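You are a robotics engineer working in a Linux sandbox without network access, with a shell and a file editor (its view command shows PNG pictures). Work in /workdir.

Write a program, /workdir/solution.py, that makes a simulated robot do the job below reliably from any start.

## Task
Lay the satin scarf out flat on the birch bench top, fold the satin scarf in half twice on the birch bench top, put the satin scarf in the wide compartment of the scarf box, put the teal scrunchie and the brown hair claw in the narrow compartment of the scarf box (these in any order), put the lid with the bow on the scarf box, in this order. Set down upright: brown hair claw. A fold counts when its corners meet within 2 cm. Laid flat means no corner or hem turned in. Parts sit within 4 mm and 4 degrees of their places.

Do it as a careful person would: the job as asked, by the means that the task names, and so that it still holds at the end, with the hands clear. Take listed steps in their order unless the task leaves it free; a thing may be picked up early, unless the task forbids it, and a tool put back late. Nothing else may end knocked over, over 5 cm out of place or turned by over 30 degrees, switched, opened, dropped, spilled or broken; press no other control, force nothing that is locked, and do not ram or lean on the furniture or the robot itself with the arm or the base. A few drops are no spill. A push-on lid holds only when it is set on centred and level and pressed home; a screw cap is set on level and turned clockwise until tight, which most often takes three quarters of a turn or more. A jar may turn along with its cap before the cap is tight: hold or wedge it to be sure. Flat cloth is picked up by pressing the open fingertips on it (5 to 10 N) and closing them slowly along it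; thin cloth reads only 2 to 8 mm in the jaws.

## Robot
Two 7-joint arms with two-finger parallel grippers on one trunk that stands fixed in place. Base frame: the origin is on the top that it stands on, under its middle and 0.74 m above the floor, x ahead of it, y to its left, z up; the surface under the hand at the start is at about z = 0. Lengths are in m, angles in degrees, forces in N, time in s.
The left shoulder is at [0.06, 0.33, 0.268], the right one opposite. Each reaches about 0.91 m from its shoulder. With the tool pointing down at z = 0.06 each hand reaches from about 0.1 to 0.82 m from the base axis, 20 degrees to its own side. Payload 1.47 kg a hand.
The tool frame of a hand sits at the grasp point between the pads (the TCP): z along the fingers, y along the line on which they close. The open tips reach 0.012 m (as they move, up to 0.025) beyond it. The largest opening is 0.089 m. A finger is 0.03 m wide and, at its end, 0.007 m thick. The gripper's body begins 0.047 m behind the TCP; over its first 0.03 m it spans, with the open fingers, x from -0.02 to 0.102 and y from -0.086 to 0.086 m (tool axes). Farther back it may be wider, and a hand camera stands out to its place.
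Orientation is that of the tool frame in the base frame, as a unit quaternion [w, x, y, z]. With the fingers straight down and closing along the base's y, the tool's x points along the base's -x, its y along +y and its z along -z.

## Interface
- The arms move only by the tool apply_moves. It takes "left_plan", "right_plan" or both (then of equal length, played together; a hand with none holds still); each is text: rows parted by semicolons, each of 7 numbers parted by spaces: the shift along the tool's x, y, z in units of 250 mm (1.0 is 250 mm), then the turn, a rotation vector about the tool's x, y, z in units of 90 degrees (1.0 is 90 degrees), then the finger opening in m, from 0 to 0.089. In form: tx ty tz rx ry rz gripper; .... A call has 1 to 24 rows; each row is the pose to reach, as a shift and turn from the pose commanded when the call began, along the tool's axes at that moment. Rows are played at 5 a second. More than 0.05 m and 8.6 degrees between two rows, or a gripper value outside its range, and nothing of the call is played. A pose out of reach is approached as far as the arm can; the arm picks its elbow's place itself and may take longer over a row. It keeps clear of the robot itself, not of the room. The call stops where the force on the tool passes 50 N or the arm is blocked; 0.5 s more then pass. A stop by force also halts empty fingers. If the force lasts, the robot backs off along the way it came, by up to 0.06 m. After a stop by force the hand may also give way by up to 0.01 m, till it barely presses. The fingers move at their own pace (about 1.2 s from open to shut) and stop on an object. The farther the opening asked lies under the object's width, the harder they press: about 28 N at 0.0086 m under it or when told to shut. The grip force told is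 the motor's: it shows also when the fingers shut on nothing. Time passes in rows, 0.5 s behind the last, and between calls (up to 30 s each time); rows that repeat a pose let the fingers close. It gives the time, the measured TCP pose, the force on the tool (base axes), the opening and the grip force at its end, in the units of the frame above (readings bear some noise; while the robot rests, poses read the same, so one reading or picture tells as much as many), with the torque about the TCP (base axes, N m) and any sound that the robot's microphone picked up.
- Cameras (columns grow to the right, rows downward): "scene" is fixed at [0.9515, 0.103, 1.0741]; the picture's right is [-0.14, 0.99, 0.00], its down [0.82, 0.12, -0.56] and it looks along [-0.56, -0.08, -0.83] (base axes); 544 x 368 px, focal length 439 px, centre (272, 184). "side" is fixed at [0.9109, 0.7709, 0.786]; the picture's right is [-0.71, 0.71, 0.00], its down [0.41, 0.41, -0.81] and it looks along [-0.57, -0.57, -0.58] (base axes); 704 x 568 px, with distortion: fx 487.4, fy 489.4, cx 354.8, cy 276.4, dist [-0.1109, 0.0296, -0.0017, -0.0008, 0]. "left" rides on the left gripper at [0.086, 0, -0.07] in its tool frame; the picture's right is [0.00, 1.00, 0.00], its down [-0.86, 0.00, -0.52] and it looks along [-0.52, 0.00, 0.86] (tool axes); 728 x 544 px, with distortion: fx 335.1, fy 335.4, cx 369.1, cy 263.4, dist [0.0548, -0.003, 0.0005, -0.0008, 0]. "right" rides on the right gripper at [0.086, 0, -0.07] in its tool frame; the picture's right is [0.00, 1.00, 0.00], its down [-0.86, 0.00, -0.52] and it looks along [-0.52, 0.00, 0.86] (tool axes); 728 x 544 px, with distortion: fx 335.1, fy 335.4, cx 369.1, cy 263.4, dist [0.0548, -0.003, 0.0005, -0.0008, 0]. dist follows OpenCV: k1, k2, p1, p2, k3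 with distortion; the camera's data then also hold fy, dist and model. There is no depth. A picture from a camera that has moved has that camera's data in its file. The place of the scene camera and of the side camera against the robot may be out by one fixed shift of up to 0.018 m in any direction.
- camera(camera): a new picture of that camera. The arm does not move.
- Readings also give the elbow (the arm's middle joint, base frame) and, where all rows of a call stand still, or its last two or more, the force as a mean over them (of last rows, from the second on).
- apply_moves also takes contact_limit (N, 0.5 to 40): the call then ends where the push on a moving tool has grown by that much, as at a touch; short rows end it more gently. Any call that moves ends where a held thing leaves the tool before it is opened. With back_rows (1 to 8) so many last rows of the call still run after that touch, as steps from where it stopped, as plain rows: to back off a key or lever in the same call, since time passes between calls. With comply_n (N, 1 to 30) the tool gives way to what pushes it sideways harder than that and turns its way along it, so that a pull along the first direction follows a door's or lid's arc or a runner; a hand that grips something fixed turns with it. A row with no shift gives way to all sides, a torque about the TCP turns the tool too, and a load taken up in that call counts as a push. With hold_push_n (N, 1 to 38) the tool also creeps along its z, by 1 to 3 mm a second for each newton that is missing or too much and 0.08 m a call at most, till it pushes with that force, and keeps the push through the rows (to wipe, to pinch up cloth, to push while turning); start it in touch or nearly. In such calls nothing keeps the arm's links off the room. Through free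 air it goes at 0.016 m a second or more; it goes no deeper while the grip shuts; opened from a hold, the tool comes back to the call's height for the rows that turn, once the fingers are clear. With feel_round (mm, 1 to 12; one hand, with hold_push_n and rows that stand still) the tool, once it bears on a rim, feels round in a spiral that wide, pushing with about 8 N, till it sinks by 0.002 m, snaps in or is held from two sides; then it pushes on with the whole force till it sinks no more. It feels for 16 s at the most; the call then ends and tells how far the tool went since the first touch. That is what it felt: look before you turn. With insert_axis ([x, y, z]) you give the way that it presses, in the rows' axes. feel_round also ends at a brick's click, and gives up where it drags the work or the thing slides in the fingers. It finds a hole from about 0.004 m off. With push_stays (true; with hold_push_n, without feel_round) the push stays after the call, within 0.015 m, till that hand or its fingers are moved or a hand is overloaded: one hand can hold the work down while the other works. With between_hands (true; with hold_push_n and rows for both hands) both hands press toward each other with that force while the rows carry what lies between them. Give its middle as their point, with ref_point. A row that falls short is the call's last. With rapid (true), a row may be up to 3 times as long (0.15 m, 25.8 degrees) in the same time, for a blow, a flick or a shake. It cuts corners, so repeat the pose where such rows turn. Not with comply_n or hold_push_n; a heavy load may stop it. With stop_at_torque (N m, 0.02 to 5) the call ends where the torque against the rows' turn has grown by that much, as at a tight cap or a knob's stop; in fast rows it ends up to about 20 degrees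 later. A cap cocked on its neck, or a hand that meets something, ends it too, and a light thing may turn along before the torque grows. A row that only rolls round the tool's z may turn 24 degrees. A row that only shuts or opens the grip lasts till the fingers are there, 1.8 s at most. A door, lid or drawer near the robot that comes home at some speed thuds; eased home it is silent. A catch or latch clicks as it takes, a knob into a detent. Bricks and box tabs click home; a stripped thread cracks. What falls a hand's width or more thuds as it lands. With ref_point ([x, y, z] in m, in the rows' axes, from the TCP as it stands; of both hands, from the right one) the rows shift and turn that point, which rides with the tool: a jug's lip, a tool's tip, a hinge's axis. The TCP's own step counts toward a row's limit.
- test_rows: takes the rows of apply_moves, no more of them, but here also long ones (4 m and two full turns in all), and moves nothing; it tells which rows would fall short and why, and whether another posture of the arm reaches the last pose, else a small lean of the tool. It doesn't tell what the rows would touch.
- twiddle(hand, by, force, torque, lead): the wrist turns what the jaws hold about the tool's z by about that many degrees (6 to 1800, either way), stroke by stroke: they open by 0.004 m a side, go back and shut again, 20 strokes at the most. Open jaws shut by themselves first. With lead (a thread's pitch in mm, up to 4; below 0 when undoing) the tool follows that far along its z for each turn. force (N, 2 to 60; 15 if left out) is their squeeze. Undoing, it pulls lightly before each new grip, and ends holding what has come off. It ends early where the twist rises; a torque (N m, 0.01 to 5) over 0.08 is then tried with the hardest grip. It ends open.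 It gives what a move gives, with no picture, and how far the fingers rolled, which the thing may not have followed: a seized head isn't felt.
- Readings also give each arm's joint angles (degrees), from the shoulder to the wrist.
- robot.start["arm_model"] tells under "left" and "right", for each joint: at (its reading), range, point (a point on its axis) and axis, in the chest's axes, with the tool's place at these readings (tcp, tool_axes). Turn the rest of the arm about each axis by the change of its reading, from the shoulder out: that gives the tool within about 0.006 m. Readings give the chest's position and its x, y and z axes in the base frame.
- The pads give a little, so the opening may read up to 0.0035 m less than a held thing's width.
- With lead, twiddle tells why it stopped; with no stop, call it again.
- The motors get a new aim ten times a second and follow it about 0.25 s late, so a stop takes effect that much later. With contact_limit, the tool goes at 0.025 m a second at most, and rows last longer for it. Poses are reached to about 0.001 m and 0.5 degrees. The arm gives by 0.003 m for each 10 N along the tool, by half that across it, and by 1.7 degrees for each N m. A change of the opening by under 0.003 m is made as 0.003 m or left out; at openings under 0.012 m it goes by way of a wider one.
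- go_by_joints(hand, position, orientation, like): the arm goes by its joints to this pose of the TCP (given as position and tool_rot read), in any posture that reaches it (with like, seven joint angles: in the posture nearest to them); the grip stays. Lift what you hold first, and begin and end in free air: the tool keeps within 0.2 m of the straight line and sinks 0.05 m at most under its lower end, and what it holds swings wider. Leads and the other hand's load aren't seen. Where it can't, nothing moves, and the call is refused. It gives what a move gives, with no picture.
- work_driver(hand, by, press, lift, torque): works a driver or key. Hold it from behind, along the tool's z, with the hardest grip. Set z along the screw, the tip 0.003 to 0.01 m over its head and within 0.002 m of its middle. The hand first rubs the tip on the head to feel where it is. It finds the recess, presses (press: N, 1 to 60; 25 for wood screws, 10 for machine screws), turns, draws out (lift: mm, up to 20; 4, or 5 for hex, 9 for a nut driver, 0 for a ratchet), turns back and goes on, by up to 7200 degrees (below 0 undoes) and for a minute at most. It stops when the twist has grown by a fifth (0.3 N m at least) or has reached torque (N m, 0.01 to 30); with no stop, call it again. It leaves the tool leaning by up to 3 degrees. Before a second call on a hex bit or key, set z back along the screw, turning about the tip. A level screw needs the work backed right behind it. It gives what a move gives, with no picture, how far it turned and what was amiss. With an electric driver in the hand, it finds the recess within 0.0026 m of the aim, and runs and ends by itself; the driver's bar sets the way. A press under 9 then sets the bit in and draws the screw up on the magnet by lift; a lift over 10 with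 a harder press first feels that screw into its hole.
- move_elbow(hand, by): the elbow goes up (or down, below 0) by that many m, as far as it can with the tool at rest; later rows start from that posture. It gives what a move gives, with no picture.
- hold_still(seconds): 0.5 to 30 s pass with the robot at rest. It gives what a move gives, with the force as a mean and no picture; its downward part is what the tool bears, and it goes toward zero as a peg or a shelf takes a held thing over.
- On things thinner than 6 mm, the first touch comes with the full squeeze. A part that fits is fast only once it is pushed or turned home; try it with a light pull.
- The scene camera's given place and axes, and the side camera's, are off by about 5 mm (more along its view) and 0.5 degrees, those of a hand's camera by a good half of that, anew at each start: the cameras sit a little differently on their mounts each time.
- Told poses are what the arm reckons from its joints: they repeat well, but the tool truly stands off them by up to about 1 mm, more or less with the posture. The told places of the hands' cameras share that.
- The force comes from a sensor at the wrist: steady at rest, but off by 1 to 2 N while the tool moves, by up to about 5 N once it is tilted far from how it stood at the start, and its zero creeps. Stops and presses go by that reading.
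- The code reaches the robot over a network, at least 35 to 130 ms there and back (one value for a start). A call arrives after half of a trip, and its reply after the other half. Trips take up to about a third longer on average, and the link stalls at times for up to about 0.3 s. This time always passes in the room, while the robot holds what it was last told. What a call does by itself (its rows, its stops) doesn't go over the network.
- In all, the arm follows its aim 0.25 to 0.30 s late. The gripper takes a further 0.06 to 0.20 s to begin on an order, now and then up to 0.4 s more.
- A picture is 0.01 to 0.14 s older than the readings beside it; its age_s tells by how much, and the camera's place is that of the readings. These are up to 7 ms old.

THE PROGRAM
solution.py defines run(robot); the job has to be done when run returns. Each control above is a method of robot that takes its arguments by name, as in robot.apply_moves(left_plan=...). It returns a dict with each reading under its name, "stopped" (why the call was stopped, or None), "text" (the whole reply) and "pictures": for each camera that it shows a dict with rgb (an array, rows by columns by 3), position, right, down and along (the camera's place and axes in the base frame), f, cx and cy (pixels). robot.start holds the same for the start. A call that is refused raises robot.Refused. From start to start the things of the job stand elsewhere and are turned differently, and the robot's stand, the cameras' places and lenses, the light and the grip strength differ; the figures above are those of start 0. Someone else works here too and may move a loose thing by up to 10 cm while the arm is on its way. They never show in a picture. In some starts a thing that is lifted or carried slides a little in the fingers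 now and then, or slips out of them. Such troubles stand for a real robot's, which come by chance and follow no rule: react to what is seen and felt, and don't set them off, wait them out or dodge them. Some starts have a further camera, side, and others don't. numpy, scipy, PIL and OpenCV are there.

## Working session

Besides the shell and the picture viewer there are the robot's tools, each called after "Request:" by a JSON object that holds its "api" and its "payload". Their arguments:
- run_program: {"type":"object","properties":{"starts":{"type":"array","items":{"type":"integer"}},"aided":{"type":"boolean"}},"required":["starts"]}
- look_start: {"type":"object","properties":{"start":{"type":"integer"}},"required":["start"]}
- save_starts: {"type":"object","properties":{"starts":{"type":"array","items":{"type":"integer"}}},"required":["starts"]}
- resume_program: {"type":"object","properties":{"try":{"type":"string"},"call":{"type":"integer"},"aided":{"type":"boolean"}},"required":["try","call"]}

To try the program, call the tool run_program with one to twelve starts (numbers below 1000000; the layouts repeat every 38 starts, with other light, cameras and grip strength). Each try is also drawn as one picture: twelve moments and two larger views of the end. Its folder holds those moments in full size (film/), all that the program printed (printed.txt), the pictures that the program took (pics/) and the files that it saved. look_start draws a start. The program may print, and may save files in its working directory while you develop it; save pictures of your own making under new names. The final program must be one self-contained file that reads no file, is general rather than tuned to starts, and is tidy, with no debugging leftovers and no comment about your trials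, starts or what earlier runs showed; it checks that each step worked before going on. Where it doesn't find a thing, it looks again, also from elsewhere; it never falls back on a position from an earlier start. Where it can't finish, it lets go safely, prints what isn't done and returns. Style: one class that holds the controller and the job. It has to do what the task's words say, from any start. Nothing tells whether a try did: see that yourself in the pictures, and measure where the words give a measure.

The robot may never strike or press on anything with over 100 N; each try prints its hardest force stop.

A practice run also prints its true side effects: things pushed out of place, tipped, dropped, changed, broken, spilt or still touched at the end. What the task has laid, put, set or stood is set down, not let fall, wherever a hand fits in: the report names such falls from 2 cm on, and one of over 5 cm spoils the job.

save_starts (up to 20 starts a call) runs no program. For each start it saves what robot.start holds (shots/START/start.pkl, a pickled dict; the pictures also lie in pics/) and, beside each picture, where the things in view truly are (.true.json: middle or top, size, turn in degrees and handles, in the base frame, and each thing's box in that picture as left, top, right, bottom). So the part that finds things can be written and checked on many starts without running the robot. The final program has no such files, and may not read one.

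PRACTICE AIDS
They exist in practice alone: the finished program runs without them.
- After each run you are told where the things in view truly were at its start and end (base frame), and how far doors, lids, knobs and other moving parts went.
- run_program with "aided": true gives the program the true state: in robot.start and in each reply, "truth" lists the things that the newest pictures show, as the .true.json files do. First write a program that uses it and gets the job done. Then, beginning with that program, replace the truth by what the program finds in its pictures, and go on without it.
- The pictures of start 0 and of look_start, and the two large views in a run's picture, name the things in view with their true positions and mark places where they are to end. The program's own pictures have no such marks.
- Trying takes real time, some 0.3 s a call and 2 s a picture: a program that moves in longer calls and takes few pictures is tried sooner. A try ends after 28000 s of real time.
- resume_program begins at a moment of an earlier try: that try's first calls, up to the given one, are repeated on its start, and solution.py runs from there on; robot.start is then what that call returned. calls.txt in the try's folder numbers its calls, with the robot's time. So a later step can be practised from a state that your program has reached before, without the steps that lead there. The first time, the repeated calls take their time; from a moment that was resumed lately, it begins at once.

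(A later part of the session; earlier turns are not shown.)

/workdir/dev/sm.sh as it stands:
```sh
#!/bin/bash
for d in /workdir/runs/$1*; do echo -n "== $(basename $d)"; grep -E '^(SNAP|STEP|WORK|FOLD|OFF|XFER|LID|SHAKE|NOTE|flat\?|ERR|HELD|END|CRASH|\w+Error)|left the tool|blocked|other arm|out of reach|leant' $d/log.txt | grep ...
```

Request:
{"api": "run_program", "payload": {"starts": [12,17,21,22,23,26,34,3,10,27], "aided": true}}

```text
start 12: the program ran to its end; ended at 80 s after 58 calls; force stops 0; side effects: none; picture: runs/019_start12/film.png
truly, at the start (base frame, m): satin scarf middle [0.449, 0.099, 0.022], its own corners [[0.434, 0.038, 0.0], [0.546, 0.081, 0.0], [0.511, 0.182, 0.0], [0.274, 0.141, 0.0]], 26% lying open; birch bench top top [0.288, 0.164, 0.0], turned 45.0 degrees; wide compartment of the scarf box top [0.632, 0.236, 0.004], turned 59.0 degrees; teal scrunchie middle [0.419, 0.3, 0.014], its own corners [[0.414, 0.273, 0.015], [0.448, 0.3, 0.013], [0.415, 0.328, 0.013], [0.393, 0.288, 0.014]], 71% lying open; narrow compartment of the scarf box top [0.755, 0.162, 0.004], turned 59.0 degrees; brown hair claw middle [0.47, 0.367, 0.019], turned 61.0 degrees; scarf box middle [0.664, 0.217, 0.021], turned 59.0 degrees; scarf box lid middle [0.26, -0.194, 0.021], turned -129.0 degrees; small dish middle [0.444, 0.334, 0.005], turned 53.0 degrees; right window handle middle [0.182, 0.717, 0.607], turned to 0.0 degrees (shut 0.0, open 90.0)
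truly, at the end (base frame, m): satin scarf middle [0.449, 0.099, 0.022], its own corners [[0.434, 0.038, 0.0], [0.546, 0.081, 0.0], [0.511, 0.182, 0.0], [0.274, 0.141, 0.0]], 26% lying open; birch bench top top [0.288, 0.164, 0.0], turned 45.0 degrees; wide compartment of the scarf box top [0.632, 0.236, 0.004], turned 59.0 degrees; teal scrunchie middle [0.419, 0.3, 0.014], its own corners [[0.414, 0.273, 0.015], [0.448, 0.3, 0.013], [0.415, 0.328, 0.013], [0.393, 0.288, 0.014]], 71% lying open; narrow compartment of the scarf box top [0.755, 0.162, 0.004], turned 59.0 degrees; brown hair claw middle [0.47, 0.367, 0.019], turned 61.0 degrees; scarf box middle [0.664, 0.217, 0.021], turned 59.0 degrees; scarf box lid middle [0.295, 0.454, 0.021], turned -18.0 degrees; small dish middle [0.444, 0.334, 0.005], turned 53.0 degrees
truly, parts that move: right window handle turns from 0 (shut) to 90 (open) degrees: 0 at the start, 0 to 0 on the way, 0 at the end
Not done (the arms cannot get to where they are needed): make room on the bench; put the hair claw in the box; put the scrunchie in the box; put the lid on

start 17: the program ran to its end; ended at 155 s after 88 calls; force stops 0; side effects: none; picture: runs/019_start17/film.png
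truly, at the start (base frame, m): satin scarf middle [0.429, 0.012, 0.019], its own corners [[0.416, -0.089, 0.0], [0.51, 0.018, 0.0], [0.379, 0.121, 0.0], [0.283, 0.003, 0.002]], 33% lying open; birch bench top top [0.288, 0.164, 0.0], turned 45.0 degrees; wide compartment of the scarf box top [0.669, 0.168, 0.004], turned -47.0 degrees; teal scrunchie middle [0.459, 0.338, 0.014], its own corners [[0.454, 0.366, 0.015], [0.431, 0.329, 0.013], [0.472, 0.313, 0.013], [0.479, 0.359, 0.014]], 72% lying open; narrow compartment of the scarf box top [0.563, 0.072, 0.004], turned -47.0 degrees; brown hair claw middle [0.433, 0.258, 0.019], turned -99.0 degrees; scarf box middle [0.642, 0.143, 0.021], turned -47.0 degrees; scarf box lid middle [0.262, -0.202, 0.021], turned 52.0 degrees; small dish middle [0.446, 0.298, 0.005], turned -107.0 degrees
truly, at the end (base frame, m): satin scarf middle [0.429, 0.012, 0.019], its own corners [[0.416, -0.089, 0.0], [0.51, 0.018, 0.0], [0.379, 0.121, 0.0], [0.283, 0.004, 0.001]], 33% lying open; birch bench top top [0.288, 0.164, 0.0], turned 45.0 degrees; wide compartment of the scarf box top [0.669, 0.168, 0.004], turned -47.0 degrees; teal scrunchie middle [0.459, 0.338, 0.014], its own corners [[0.454, 0.366, 0.015], [0.431, 0.329, 0.013], [0.472, 0.313, 0.013], [0.479, 0.359, 0.014]], 72% lying open; narrow compartment of the scarf box top [0.563, 0.072, 0.004], turned -47.0 degrees; brown hair claw middle [0.433, 0.258, 0.019], turned -99.0 degrees; scarf box middle [0.642, 0.143, 0.021], turned -47.0 degrees; scarf box lid middle [0.285, 0.456, 0.021], turned 135.0 degrees; small dish middle [0.446, 0.298, 0.005], turned -107.0 degrees
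Not done (the arms cannot get to where they are needed): make room on the bench; put the hair claw in the box; put the scrunchie in the box; put the lid on

start 21: the program ran to its end; ended at 207 s after 143 calls; force stops 0; side effects: none; picture: runs/019_start21/film.png
truly, at the start (base frame, m): satin scarf middle [0.448, 0.045, 0.018], its own corners [[0.423, -0.044, 0.0], [0.549, 0.004, 0.0], [0.408, 0.153, 0.0], [0.317, 0.027, 0.003]], 31% lying open; birch bench top top [0.288, 0.164, 0.0], turned 45.0 degrees; wide compartment of the scarf box top [0.646, 0.245, 0.004], turned 49.0 degrees; teal scrunchie middle [0.459, 0.38, 0.014], its own corners [[0.438, 0.361, 0.015], [0.482, 0.361, 0.013], [0.473, 0.404, 0.013], [0.43, 0.385, 0.014]], 71% lying open; narrow compartment of the scarf box top [0.754, 0.15, 0.004], turned 49.0 degrees; brown hair claw middle [0.54, 0.402, 0.019], turned 23.0 degrees; scarf box middle [0.674, 0.22, 0.021], turned 49.0 degrees; scarf box lid middle [0.231, -0.158, 0.021], turned 137.0 degrees; small dish middle [0.499, 0.391, 0.005], turned 15.0 degrees; right window handle middle [0.182, 0.717, 0.607], turned to 0.0 degrees (shut 0.0, open 90.0)
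truly, at the end (base frame, m): satin scarf middle [0.448, 0.045, 0.018], its own corners [[0.423, -0.044, 0.0], [0.549, 0.004, 0.0], [0.408, 0.153, 0.0], [0.317, 0.027, 0.003]], 31% lying open; birch bench top top [0.288, 0.164, 0.0], turned 45.0 degrees; wide compartment of the scarf box top [0.646, 0.252, 0.004], turned 49.0 degrees; teal scrunchie middle [0.724, 0.123, 0.013], its own corners [[0.709, 0.1, 0.015], [0.751, 0.112, 0.013], [0.73, 0.15, 0.013], [0.695, 0.121, 0.014]], 71% lying open; narrow compartment of the scarf box top [0.754, 0.157, 0.004], turned 49.0 degrees; brown hair claw middle [0.784, 0.192, 0.019], turned -41.0 degrees; scarf box middle [0.674, 0.227, 0.021], turned 49.0 degrees; scarf box lid middle [0.675, 0.226, 0.049], turned 49.0 degrees; small dish middle [0.5, 0.391, 0.005], turned 16.0 degrees
truly, parts that move: right window handle turns from 0 (shut) to 90 (open) degrees: 0 at the start, 0 to 0 on the way, 0 at the end
Done: the folded scarf, the scrunchie and the hair claw are in the box, and the lid is on.

start 22: the program ran to its end; ended at 183 s after 113 calls; force stops 0; side effects: none; picture: runs/019_start22/film.png
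truly, at the start (base frame, m): satin scarf middle [0.35, 0.056, 0.017], its own corners [[0.378, -0.005, 0.0], [0.47, 0.055, 0.001], [0.285, 0.159, 0.0], [0.161, 0.038, 0.0]], 38% lying open; birch bench top top [0.288, 0.164, 0.0], turned 45.0 degrees; wide compartment of the scarf box top [0.631, 0.269, 0.004], turned 38.0 degrees; teal scrunchie middle [0.522, 0.429, 0.014], its own corners [[0.532, 0.455, 0.015], [0.493, 0.435, 0.013], [0.52, 0.401, 0.013], [0.55, 0.437, 0.014]], 71% lying open; narrow compartment of the scarf box top [0.719, 0.156, 0.004], turned 38.0 degrees; brown hair claw middle [0.459, 0.373, 0.019], turned -130.0 degrees; scarf box middle [0.654, 0.24, 0.021], turned 38.0 degrees; scarf box lid middle [0.251, -0.229, 0.021], turned -144.0 degrees; small dish middle [0.491, 0.401, 0.005], turned -138.0 degrees
truly, at the end (base frame, m): satin scarf middle [0.35, 0.056, 0.017], its own corners [[0.378, -0.005, 0.0], [0.47, 0.055, 0.001], [0.285, 0.159, 0.0], [0.161, 0.038, 0.0]], 38% lying open; birch bench top top [0.288, 0.164, 0.0], turned 45.0 degrees; wide compartment of the scarf box top [0.625, 0.271, 0.004], turned 38.0 degrees; teal scrunchie middle [0.674, 0.13, 0.013], its own corners [[0.678, 0.158, 0.015], [0.645, 0.129, 0.013], [0.68, 0.103, 0.013], [0.7, 0.144, 0.014]], 71% lying open; narrow compartment of the scarf box top [0.714, 0.158, 0.004], turned 38.0 degrees; brown hair claw middle [0.749, 0.186, 0.019], turned -52.0 degrees; scarf box middle [0.648, 0.242, 0.021], turned 38.0 degrees; scarf box lid middle [0.65, 0.241, 0.049], turned -142.0 degrees; small dish middle [0.491, 0.401, 0.005], turned -138.0 degrees
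Done: the folded scarf, the scrunchie and the hair claw are in the box, and the lid is on.

start 23: the program ran to its end; ended at 189 s after 123 calls; force stops 0; side effects: none; picture: runs/019_start23/film.png
truly, at the start (base frame, m): satin scarf middle [0.289, 0.154, 0.019], its own corners [[0.265, 0.068, 0.0], [0.365, 0.175, 0.005], [0.248, 0.258, 0.0], [0.164, 0.132, 0.0]], 31% lying open; birch bench top top [0.217, 0.235, 0.0], turned 45.0 degrees; wide compartment of the scarf box top [0.588, 0.303, 0.004], turned 43.0 degrees; teal scrunchie middle [0.372, 0.346, 0.014], its own corners [[0.393, 0.328, 0.015], [0.387, 0.371, 0.013], [0.346, 0.357, 0.013], [0.37, 0.317, 0.014]], 70% lying open; narrow compartment of the scarf box top [0.686, 0.198, 0.004], turned 43.0 degrees; brown hair claw middle [0.34, 0.424, 0.019], turned 120.0 degrees; scarf box middle [0.613, 0.276, 0.021], turned 43.0 degrees; scarf box lid middle [0.161, -0.148, 0.021], turned 50.0 degrees; small dish middle [0.356, 0.385, 0.005], turned 112.0 degrees
truly, at the end (base frame, m): satin scarf middle [0.289, 0.154, 0.019], its own corners [[0.265, 0.068, 0.0], [0.365, 0.175, 0.005], [0.248, 0.258, 0.0], [0.164, 0.132, 0.0]], 31% lying open; birch bench top top [0.217, 0.235, 0.0], turned 45.0 degrees; wide compartment of the scarf box top [0.582, 0.304, 0.004], turned 43.0 degrees; teal scrunchie middle [0.646, 0.165, 0.014], its own corners [[0.648, 0.137, 0.015], [0.675, 0.171, 0.013], [0.636, 0.191, 0.013], [0.624, 0.147, 0.014]], 70% lying open; narrow compartment of the scarf box top [0.68, 0.199, 0.004], turned 43.0 degrees; brown hair claw middle [0.712, 0.23, 0.019], turned 133.0 degrees; scarf box middle [0.607, 0.277, 0.021], turned 43.0 degrees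; scarf box lid middle [0.609, 0.277, 0.049], turned -137.0 degrees; small dish middle [0.356, 0.385, 0.005], turned 112.0 degrees
truly, parts that move: right window handle turns from 0 (shut) to 90 (open) degrees: 0 at the start, 0 to 0 on the way, 0 at the end
Done: the folded scarf, the scrunchie and the hair claw are in the box, and the lid is on.

start 26: the program ran to its end; ended at 174 s after 122 calls; force stops 0; side effects: none; picture: runs/019_start26/film.png
truly, at the start (base frame, m): satin scarf middle [0.429, 0.103, 0.021], its own corners [[0.415, 0.035, 0.0], [0.522, 0.048, 0.0], [0.525, 0.218, 0.004], [0.255, 0.118, 0.0]], 35% lying open; birch bench top top [0.288, 0.164, 0.0], turned 45.0 degrees; wide compartment of the scarf box top [0.68, 0.259, 0.004], turned 38.0 degrees; teal scrunchie middle [0.568, 0.43, 0.014], its own corners [[0.588, 0.449, 0.015], [0.544, 0.447, 0.013], [0.555, 0.404, 0.013], [0.597, 0.425, 0.014]], 73% lying open; narrow compartment of the scarf box top [0.769, 0.146, 0.004], turned 38.0 degrees; brown hair claw middle [0.488, 0.404, 0.019], turned -154.0 degrees; scarf box middle [0.703, 0.23, 0.021], turned 38.0 degrees; scarf box lid middle [0.261, -0.183, 0.021], turned 122.0 degrees; right window handle middle [0.182, 0.717, 0.607], turned to 0.0 degrees (shut 0.0, open 90.0); small dish middle [0.528, 0.417, 0.005], turned -162.0 degrees
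truly, at the end (base frame, m): satin scarf middle [0.429, 0.103, 0.021], its own corners [[0.415, 0.035, 0.0], [0.522, 0.048, 0.0], [0.525, 0.218, 0.004], [0.255, 0.118, 0.0]], 35% lying open; birch bench top top [0.288, 0.164, 0.0], turned 45.0 degrees; wide compartment of the scarf box top [0.675, 0.257, 0.004], turned 38.0 degrees; teal scrunchie middle [0.726, 0.116, 0.013], its own corners [[0.743, 0.138, 0.014], [0.701, 0.131, 0.013], [0.717, 0.09, 0.013], [0.755, 0.115, 0.014]], 71% lying open; narrow compartment of the scarf box top [0.764, 0.145, 0.004], turned 38.0 degrees; brown hair claw middle [0.799, 0.177, 0.019], turned 129.0 degrees; scarf box middle [0.698, 0.228, 0.021], turned 38.0 degrees; scarf box lid middle [0.699, 0.228, 0.049], turned -142.0 degrees; small dish middle [0.528, 0.417, 0.005], turned -162.0 degrees
truly, parts that move: right window handle turns from 0 (shut) to 90 (open) degrees: 0 at the start, 0 to 0 on the way, 0 at the end
Done: the folded scarf, the scrunchie and the hair claw are in the box, and the lid is on.

start 34: the program ran to its end; ended at 80 s after 61 calls; force stops 0; side effects: none; picture: runs/019_start34/film.png
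truly, at the start (base frame, m): satin scarf middle [0.347, 0.041, 0.019], its own corners [[0.324, -0.03, 0.0], [0.447, 0.032, 0.0], [0.399, 0.156, 0.002], [0.225, 0.018, 0.0]], 26% lying open; birch bench top top [0.288, 0.164, 0.0], turned 45.0 degrees; wide compartment of the scarf box top [0.623, 0.186, 0.004], turned -32.0 degrees; teal scrunchie middle [0.49, 0.356, 0.014], its own corners [[0.5, 0.382, 0.015], [0.461, 0.361, 0.013], [0.489, 0.328, 0.013], [0.518, 0.364, 0.014]], 73% lying open; narrow compartment of the scarf box top [0.547, 0.064, 0.004], turned -32.0 degrees; brown hair claw middle [0.428, 0.298, 0.019], turned -129.0 degrees; scarf box middle [0.603, 0.155, 0.021], turned -32.0 degrees; scarf box lid middle [0.271, -0.192, 0.021], turned 52.0 degrees; small dish middle [0.459, 0.327, 0.005], turned -137.0 degrees
truly, at the end (base frame, m): satin scarf middle [0.347, 0.041, 0.019], its own corners [[0.324, -0.03, 0.0], [0.447, 0.032, 0.0], [0.399, 0.156, 0.002], [0.225, 0.018, 0.0]], 26% lying open; birch bench top top [0.288, 0.164, 0.0], turned 45.0 degrees; wide compartment of the scarf box top [0.623, 0.186, 0.004], turned -32.0 degrees; teal scrunchie middle [0.49, 0.356, 0.014], its own corners [[0.5, 0.382, 0.015], [0.461, 0.361, 0.013], [0.489, 0.328, 0.013], [0.518, 0.364, 0.014]], 73% lying open; narrow compartment of the scarf box top [0.547, 0.064, 0.004], turned -32.0 degrees; brown hair claw middle [0.428, 0.298, 0.019], turned -129.0 degrees; scarf box middle [0.603, 0.155, 0.021], turned -32.0 degrees; scarf box lid middle [0.241, 0.44, 0.021], turned 44.0 degrees; small dish middle [0.459, 0.327, 0.005], turned -137.0 degrees
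truly, parts that move: right window handle turns from 0 (shut) to 90 (open) degrees: 0 at the start, 0 to 0 on the way, 0 at the end
Not done (the arms cannot get to where they are needed): make room on the bench; put the hair claw in the box; put the scrunchie in the box; put the lid on

start 3: the program ran to its end; ended at 160 s after 105 calls; force stops 0; side effects: none; picture: runs/019_start3/film.png
truly, at the start (base frame, m): satin scarf middle [0.363, -0.017, 0.021], its own corners [[0.391, -0.078, 0.0], [0.435, 0.042, 0.0], [0.256, 0.061, 0.001], [0.25, -0.114, 0.0]], 29% lying open; birch bench top top [0.238, -0.03, 0.0], turned 90.0 degrees; wide compartment of the scarf box top [0.46, 0.335, 0.004], turned 90.0 degrees; teal scrunchie middle [0.241, 0.27, 0.014], its own corners [[0.251, 0.296, 0.015], [0.213, 0.275, 0.013], [0.24, 0.241, 0.013], [0.269, 0.277, 0.014]], 71% lying open; narrow compartment of the scarf box top [0.603, 0.335, 0.004], turned 90.0 degrees; brown hair claw middle [0.18, 0.212, 0.019], turned -129.0 degrees; scarf box middle [0.497, 0.335, 0.021], turned 90.0 degrees; scarf box lid middle [0.477, -0.421, 0.021], turned -85.0 degrees; small dish middle [0.21, 0.241, 0.005], turned -137.0 degrees
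truly, at the end (base frame, m): satin scarf middle [0.361, -0.015, 0.011], its own corners [[0.397, -0.1, 0.0], [0.426, 0.045, 0.0], [0.257, 0.133, 0.006], [0.239, -0.107, 0.0]], 36% lying open; birch bench top top [0.238, -0.03, 0.0], turned 90.0 degrees; wide compartment of the scarf box top [0.455, 0.329, 0.004], turned 89.0 degrees; teal scrunchie middle [0.6, 0.282, 0.013], its own corners [[0.61, 0.308, 0.015], [0.571, 0.288, 0.013], [0.599, 0.254, 0.013], [0.628, 0.29, 0.014]], 70% lying open; narrow compartment of the scarf box top [0.599, 0.328, 0.004], turned 89.0 degrees; brown hair claw middle [0.598, 0.373, 0.019], turned 179.0 degrees; scarf box middle [0.492, 0.329, 0.021], turned 89.0 degrees; scarf box lid middle [0.493, 0.33, 0.049], turned -91.0 degrees; red scrunchie middle [0.24, -0.464, 0.014], its own corners [[0.263, -0.48, 0.014], [0.26, -0.444, 0.013], [0.216, -0.446, 0.013], [0.217, -0.48, 0.014]], 71% lying open; pink hair claw middle [0.24, -0.546, 0.019], turned 90.0 degrees; order tray middle [0.195, -0.505, 0.006], turned 90.0 degrees; ribbon reel middle [0.15, -0.464, 0.015], turned 90.0 degrees; hair pin tin middle [0.15, -0.546, 0.014], turned 90.0 degrees; small dish middle [0.21, 0.241, 0.005], turned -137.0 degrees
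Done: the folded scarf, the scrunchie and the hair claw are in the box, and the lid is on.

start 10: the program ran to its end; ended at 182 s after 119 calls; force stops 0; side effects: none; picture: runs/019_start10/film.png
truly, at the start (base frame, m): satin scarf middle [0.338, -0.074, 0.018], its own corners [[0.413, -0.152, 0.0], [0.434, 0.006, 0.001], [0.229, -0.042, 0.0], [0.281, -0.208, 0.0]], 36% lying open; birch bench top top [0.238, -0.03, 0.0], turned 90.0 degrees; wide compartment of the scarf box top [0.454, 0.218, 0.004], turned 91.0 degrees; teal scrunchie middle [0.253, 0.177, 0.014], its own corners [[0.28, 0.173, 0.015], [0.252, 0.206, 0.013], [0.225, 0.172, 0.013], [0.266, 0.151, 0.014]], 70% lying open; narrow compartment of the scarf box top [0.597, 0.22, 0.004], turned 91.0 degrees; brown hair claw middle [0.183, 0.225, 0.019], turned 153.0 degrees; scarf box middle [0.491, 0.218, 0.021], turned 91.0 degrees; scarf box lid middle [0.478, -0.446, 0.021], turned -84.0 degrees; red scrunchie middle [0.24, -0.464, 0.014], its own corners [[0.263, -0.48, 0.014], [0.26, -0.444, 0.013], [0.216, -0.446, 0.013], [0.217, -0.48, 0.014]], 71% lying open; pink hair claw middle [0.24, -0.546, 0.019], turned 90.0 degrees; order tray middle [0.195, -0.505, 0.006], turned 90.0 degrees
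truly, at the end (base frame, m): satin scarf middle [0.338, -0.074, 0.018], its own corners [[0.413, -0.152, 0.0], [0.434, 0.006, 0.001], [0.229, -0.042, 0.0], [0.281, -0.208, 0.0]], 36% lying open; birch bench top top [0.238, -0.03, 0.0], turned 90.0 degrees; wide compartment of the scarf box top [0.45, 0.221, 0.004], turned 91.0 degrees; teal scrunchie middle [0.594, 0.176, 0.013], its own corners [[0.62, 0.187, 0.015], [0.578, 0.2, 0.013], [0.573, 0.157, 0.013], [0.619, 0.161, 0.014]], 70% lying open; narrow compartment of the scarf box top [0.593, 0.223, 0.004], turned 91.0 degrees; brown hair claw middle [0.594, 0.268, 0.019], turned -179.0 degrees; scarf box middle [0.487, 0.222, 0.021], turned 91.0 degrees; scarf box lid middle [0.488, 0.221, 0.049], turned -89.0 degrees; red scrunchie middle [0.24, -0.464, 0.014], its own corners [[0.263, -0.48, 0.014], [0.26, -0.444, 0.013], [0.216, -0.446, 0.013], [0.217, -0.48, 0.014]], 71% lying open; pink hair claw middle [0.24, -0.546, 0.019], turned 90.0 degrees; order tray middle [0.195, -0.505, 0.006], turned 90.0 degrees; ribbon reel middle [0.15, -0.464, 0.015], turned 90.0 degrees; hair pin tin middle [0.15, -0.546, 0.014], turned 90.0 degrees; small dish middle [0.218, 0.201, 0.005], turned 145.0 degrees
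Done: the folded scarf, the scrunchie and the hair claw are in the box, and the lid is on.

start 27: the program ran to its end; ended at 198 s after 134 calls; force stops 0; side effects: none; picture: runs/019_start27/film.png
truly, at the start (base frame, m): satin scarf middle [0.367, -0.106, 0.017], its own corners [[0.437, -0.137, 0.0], [0.477, -0.033, 0.0], [0.238, -0.069, 0.0], [0.257, -0.214, 0.0]], 40% lying open; birch bench top top [0.238, -0.03, 0.0], turned 90.0 degrees; wide compartment of the scarf box top [0.435, 0.28, 0.004], turned 98.0 degrees; teal scrunchie middle [0.198, 0.23, 0.014], its own corners [[0.201, 0.202, 0.015], [0.226, 0.238, 0.013], [0.186, 0.255, 0.013], [0.177, 0.21, 0.014]], 72% lying open; narrow compartment of the scarf box top [0.577, 0.299, 0.004], turned 98.0 degrees; brown hair claw middle [0.226, 0.309, 0.019], turned 78.0 degrees; scarf box middle [0.472, 0.285, 0.021], turned 98.0 degrees; scarf box lid middle [0.476, -0.423, 0.021], turned -16.0 degrees; small dish middle [0.212, 0.27, 0.005], turned 70.0 degrees
truly, at the end (base frame, m): satin scarf middle [0.366, -0.105, 0.017], its own corners [[0.437, -0.137, 0.0], [0.479, -0.032, 0.0], [0.237, -0.068, 0.0], [0.257, -0.214, 0.0]], 41% lying open; birch bench top top [0.238, -0.03, 0.0], turned 90.0 degrees; wide compartment of the scarf box top [0.433, 0.283, 0.004], turned 98.0 degrees; teal scrunchie middle [0.582, 0.257, 0.013], its own corners [[0.603, 0.238, 0.015], [0.599, 0.282, 0.013], [0.557, 0.269, 0.013], [0.579, 0.229, 0.014]], 71% lying open; narrow compartment of the scarf box top [0.575, 0.302, 0.004], turned 98.0 degrees; brown hair claw middle [0.568, 0.35, 0.019], turned 8.0 degrees; scarf box middle [0.469, 0.288, 0.021], turned 98.0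 degrees; scarf box lid middle [0.471, 0.288, 0.049], turned -83.0 degrees; red scrunchie middle [0.24, -0.464, 0.014], its own corners [[0.263, -0.48, 0.014], [0.26, -0.444, 0.013], [0.216, -0.446, 0.013], [0.217, -0.48, 0.014]], 71% lying open; pink hair claw middle [0.24, -0.546, 0.019], turned 90.0 degrees; order tray middle [0.195, -0.505, 0.006], turned 90.0 degrees; ribbon reel middle [0.15, -0.464, 0.015], turned 90.0 degrees; hair pin tin middle [0.15, -0.546, 0.014], turned 90.0 degrees; small dish middle [0.212, 0.27, 0.005], turned 70.0 degrees
Done: the folded scarf, the scrunchie and the hair claw are in the box, and the lid is on.
```

```bash
cd /workdir/dev; ls; wc -l src/*; ./sm.sh 019 | cut -c1-220 | head -150
```

```text
an.py
base0.py
base1.py
common.py
e1.py
e10.py
e11.py
e12.py
e2.py
e3.py
e4.py
e5.py
e6.py
e7.py
e8.py
e9.py
ed.py
fake.py
job.py
lg.sh
log.txt
m.png
map.png
map.py
mk.sh
mont.py
ov.py
ov0.png
ov1.png
ov2.png
room.py
sm.sh
src
src_old
t1.py
t10.py
t11.py
t12.py
t2.py
t3.py
t4.py
t5.py
t6.py
t7.py
t8.py
t9.py
wrap.py
  135 src/a_head.py
  203 src/b_arm.py
   97 src/c_see.py
  223 src/d_things.py
   76 src/e_scarf.py
  229 src/f_cloth.py
  128 src/g_fold.py
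  189 src/h_job.py
 1280 total
== 019_start10REACH#3 REACH#6 REACH#7 REACH#10 REACH#13 REACH#22 | WORK [410 -120] 0 53 narrow [0 0] | REACH#41 | | LID False 0 .1 .021 LOSTr#94 | put_lid_on the lid did not come along t=140 #94 LID False 0 .1 .021 LID T
== 019_start12REACH#5 REACH#8 REACH#11 REACH#18 REACH#19 REACH#22 | WORK [370 -30] -45 49 narrow [-1 -1] | make_room the lid did not come along t=47 #31 WORK [370 -30] -45 49 narrow [-1 -1] | make_room the arms cannot ge
== 019_start17REACH#5 REACH#8 REACH#11 REACH#18 REACH#19 REACH#22 | WORK [330 -70] -45 47 narrow [1 0] REACH#27 | make_room the lid did not come along t=47 #31 WORK [330 -70] -45 47 narrow [1 0] MEET#36 MEET#38 MEET#40 L
== 019_start21REACH#5 REACH#8 REACH#9 REACH#12 REACH#19 REACH#20 REACH#23 REACH#24 | WORK [400 0] -45 51 narrow [1 1] REACH#39 | REACH#60 | REACH#79 REACH#84 REACH#87 | LID False 0 .2 .021 REACH#96 LOSTl#101 | put_lid_on
== 019_start22REACH#5 REACH#8 REACH#11 REACH#18 REACH#19 REACH#22 REACH#23 | WORK [390 -10] -45 55 narrow [0 0] | make_room the lid did not come along t=52 #33 WORK [390 -10] -45 55 narrow [0 0] REACH#40 | | | LID False 
== 019_start23REACH#5 REACH#8 REACH#11 LEANT#18 LEANT#20 REACH#21 | WORK [320 30] -45 30 narrow [-1 0] REACH#37 | REACH#58 | | LID False 5 2.5 .026 REACH#91 | put_lid_on the lid did not come along t=145 #95 REACH#99 LID 
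== 019_start26REACH#3 REACH#6 REACH#7 REACH#10 REACH#15 REACH#18 REACH#21 REACH#22 REACH#25 | WORK [400 0] -45 55 narrow [-1 1] REACH#28 REACH#31 | make_room the lid did not come along t=53 #37 WORK [400 0] -45 55 narrow
== 019_start27REACH#5 REACH#8 REACH#11 REACH#14 REACH#17 REACH#22 | WORK [410 -70] 0 54 narrow [0 0] | REACH#45 | put_in_narrow claw the fingers do not get down beside the claw t=57 #45 REACH#51 REACH#56 | put_in_narrow 
== 019_start3REACH#5 REACH#8 REACH#11 REACH#14 REACH#19 REACH#22 | WORK [410 -40] 0 60 narrow [0 0] | REACH#31 REACH#42 REACH#45 | REACH#54 | LID False 0 .1 .021 REACH#85 REACH#88 LID True 29 .2 .049 | put_lid_on ok t=15
== 019_start34REACH#5 REACH#8 REACH#11 REACH#18 REACH#19 REACH#22 REACH#23 | WORK [310 -100] -45 42 narrow [0 0] | make_room the arms cannot get to where they are needed t=61 #39 WORK [310 -100] -45 42 narrow [0 0] | mak
```

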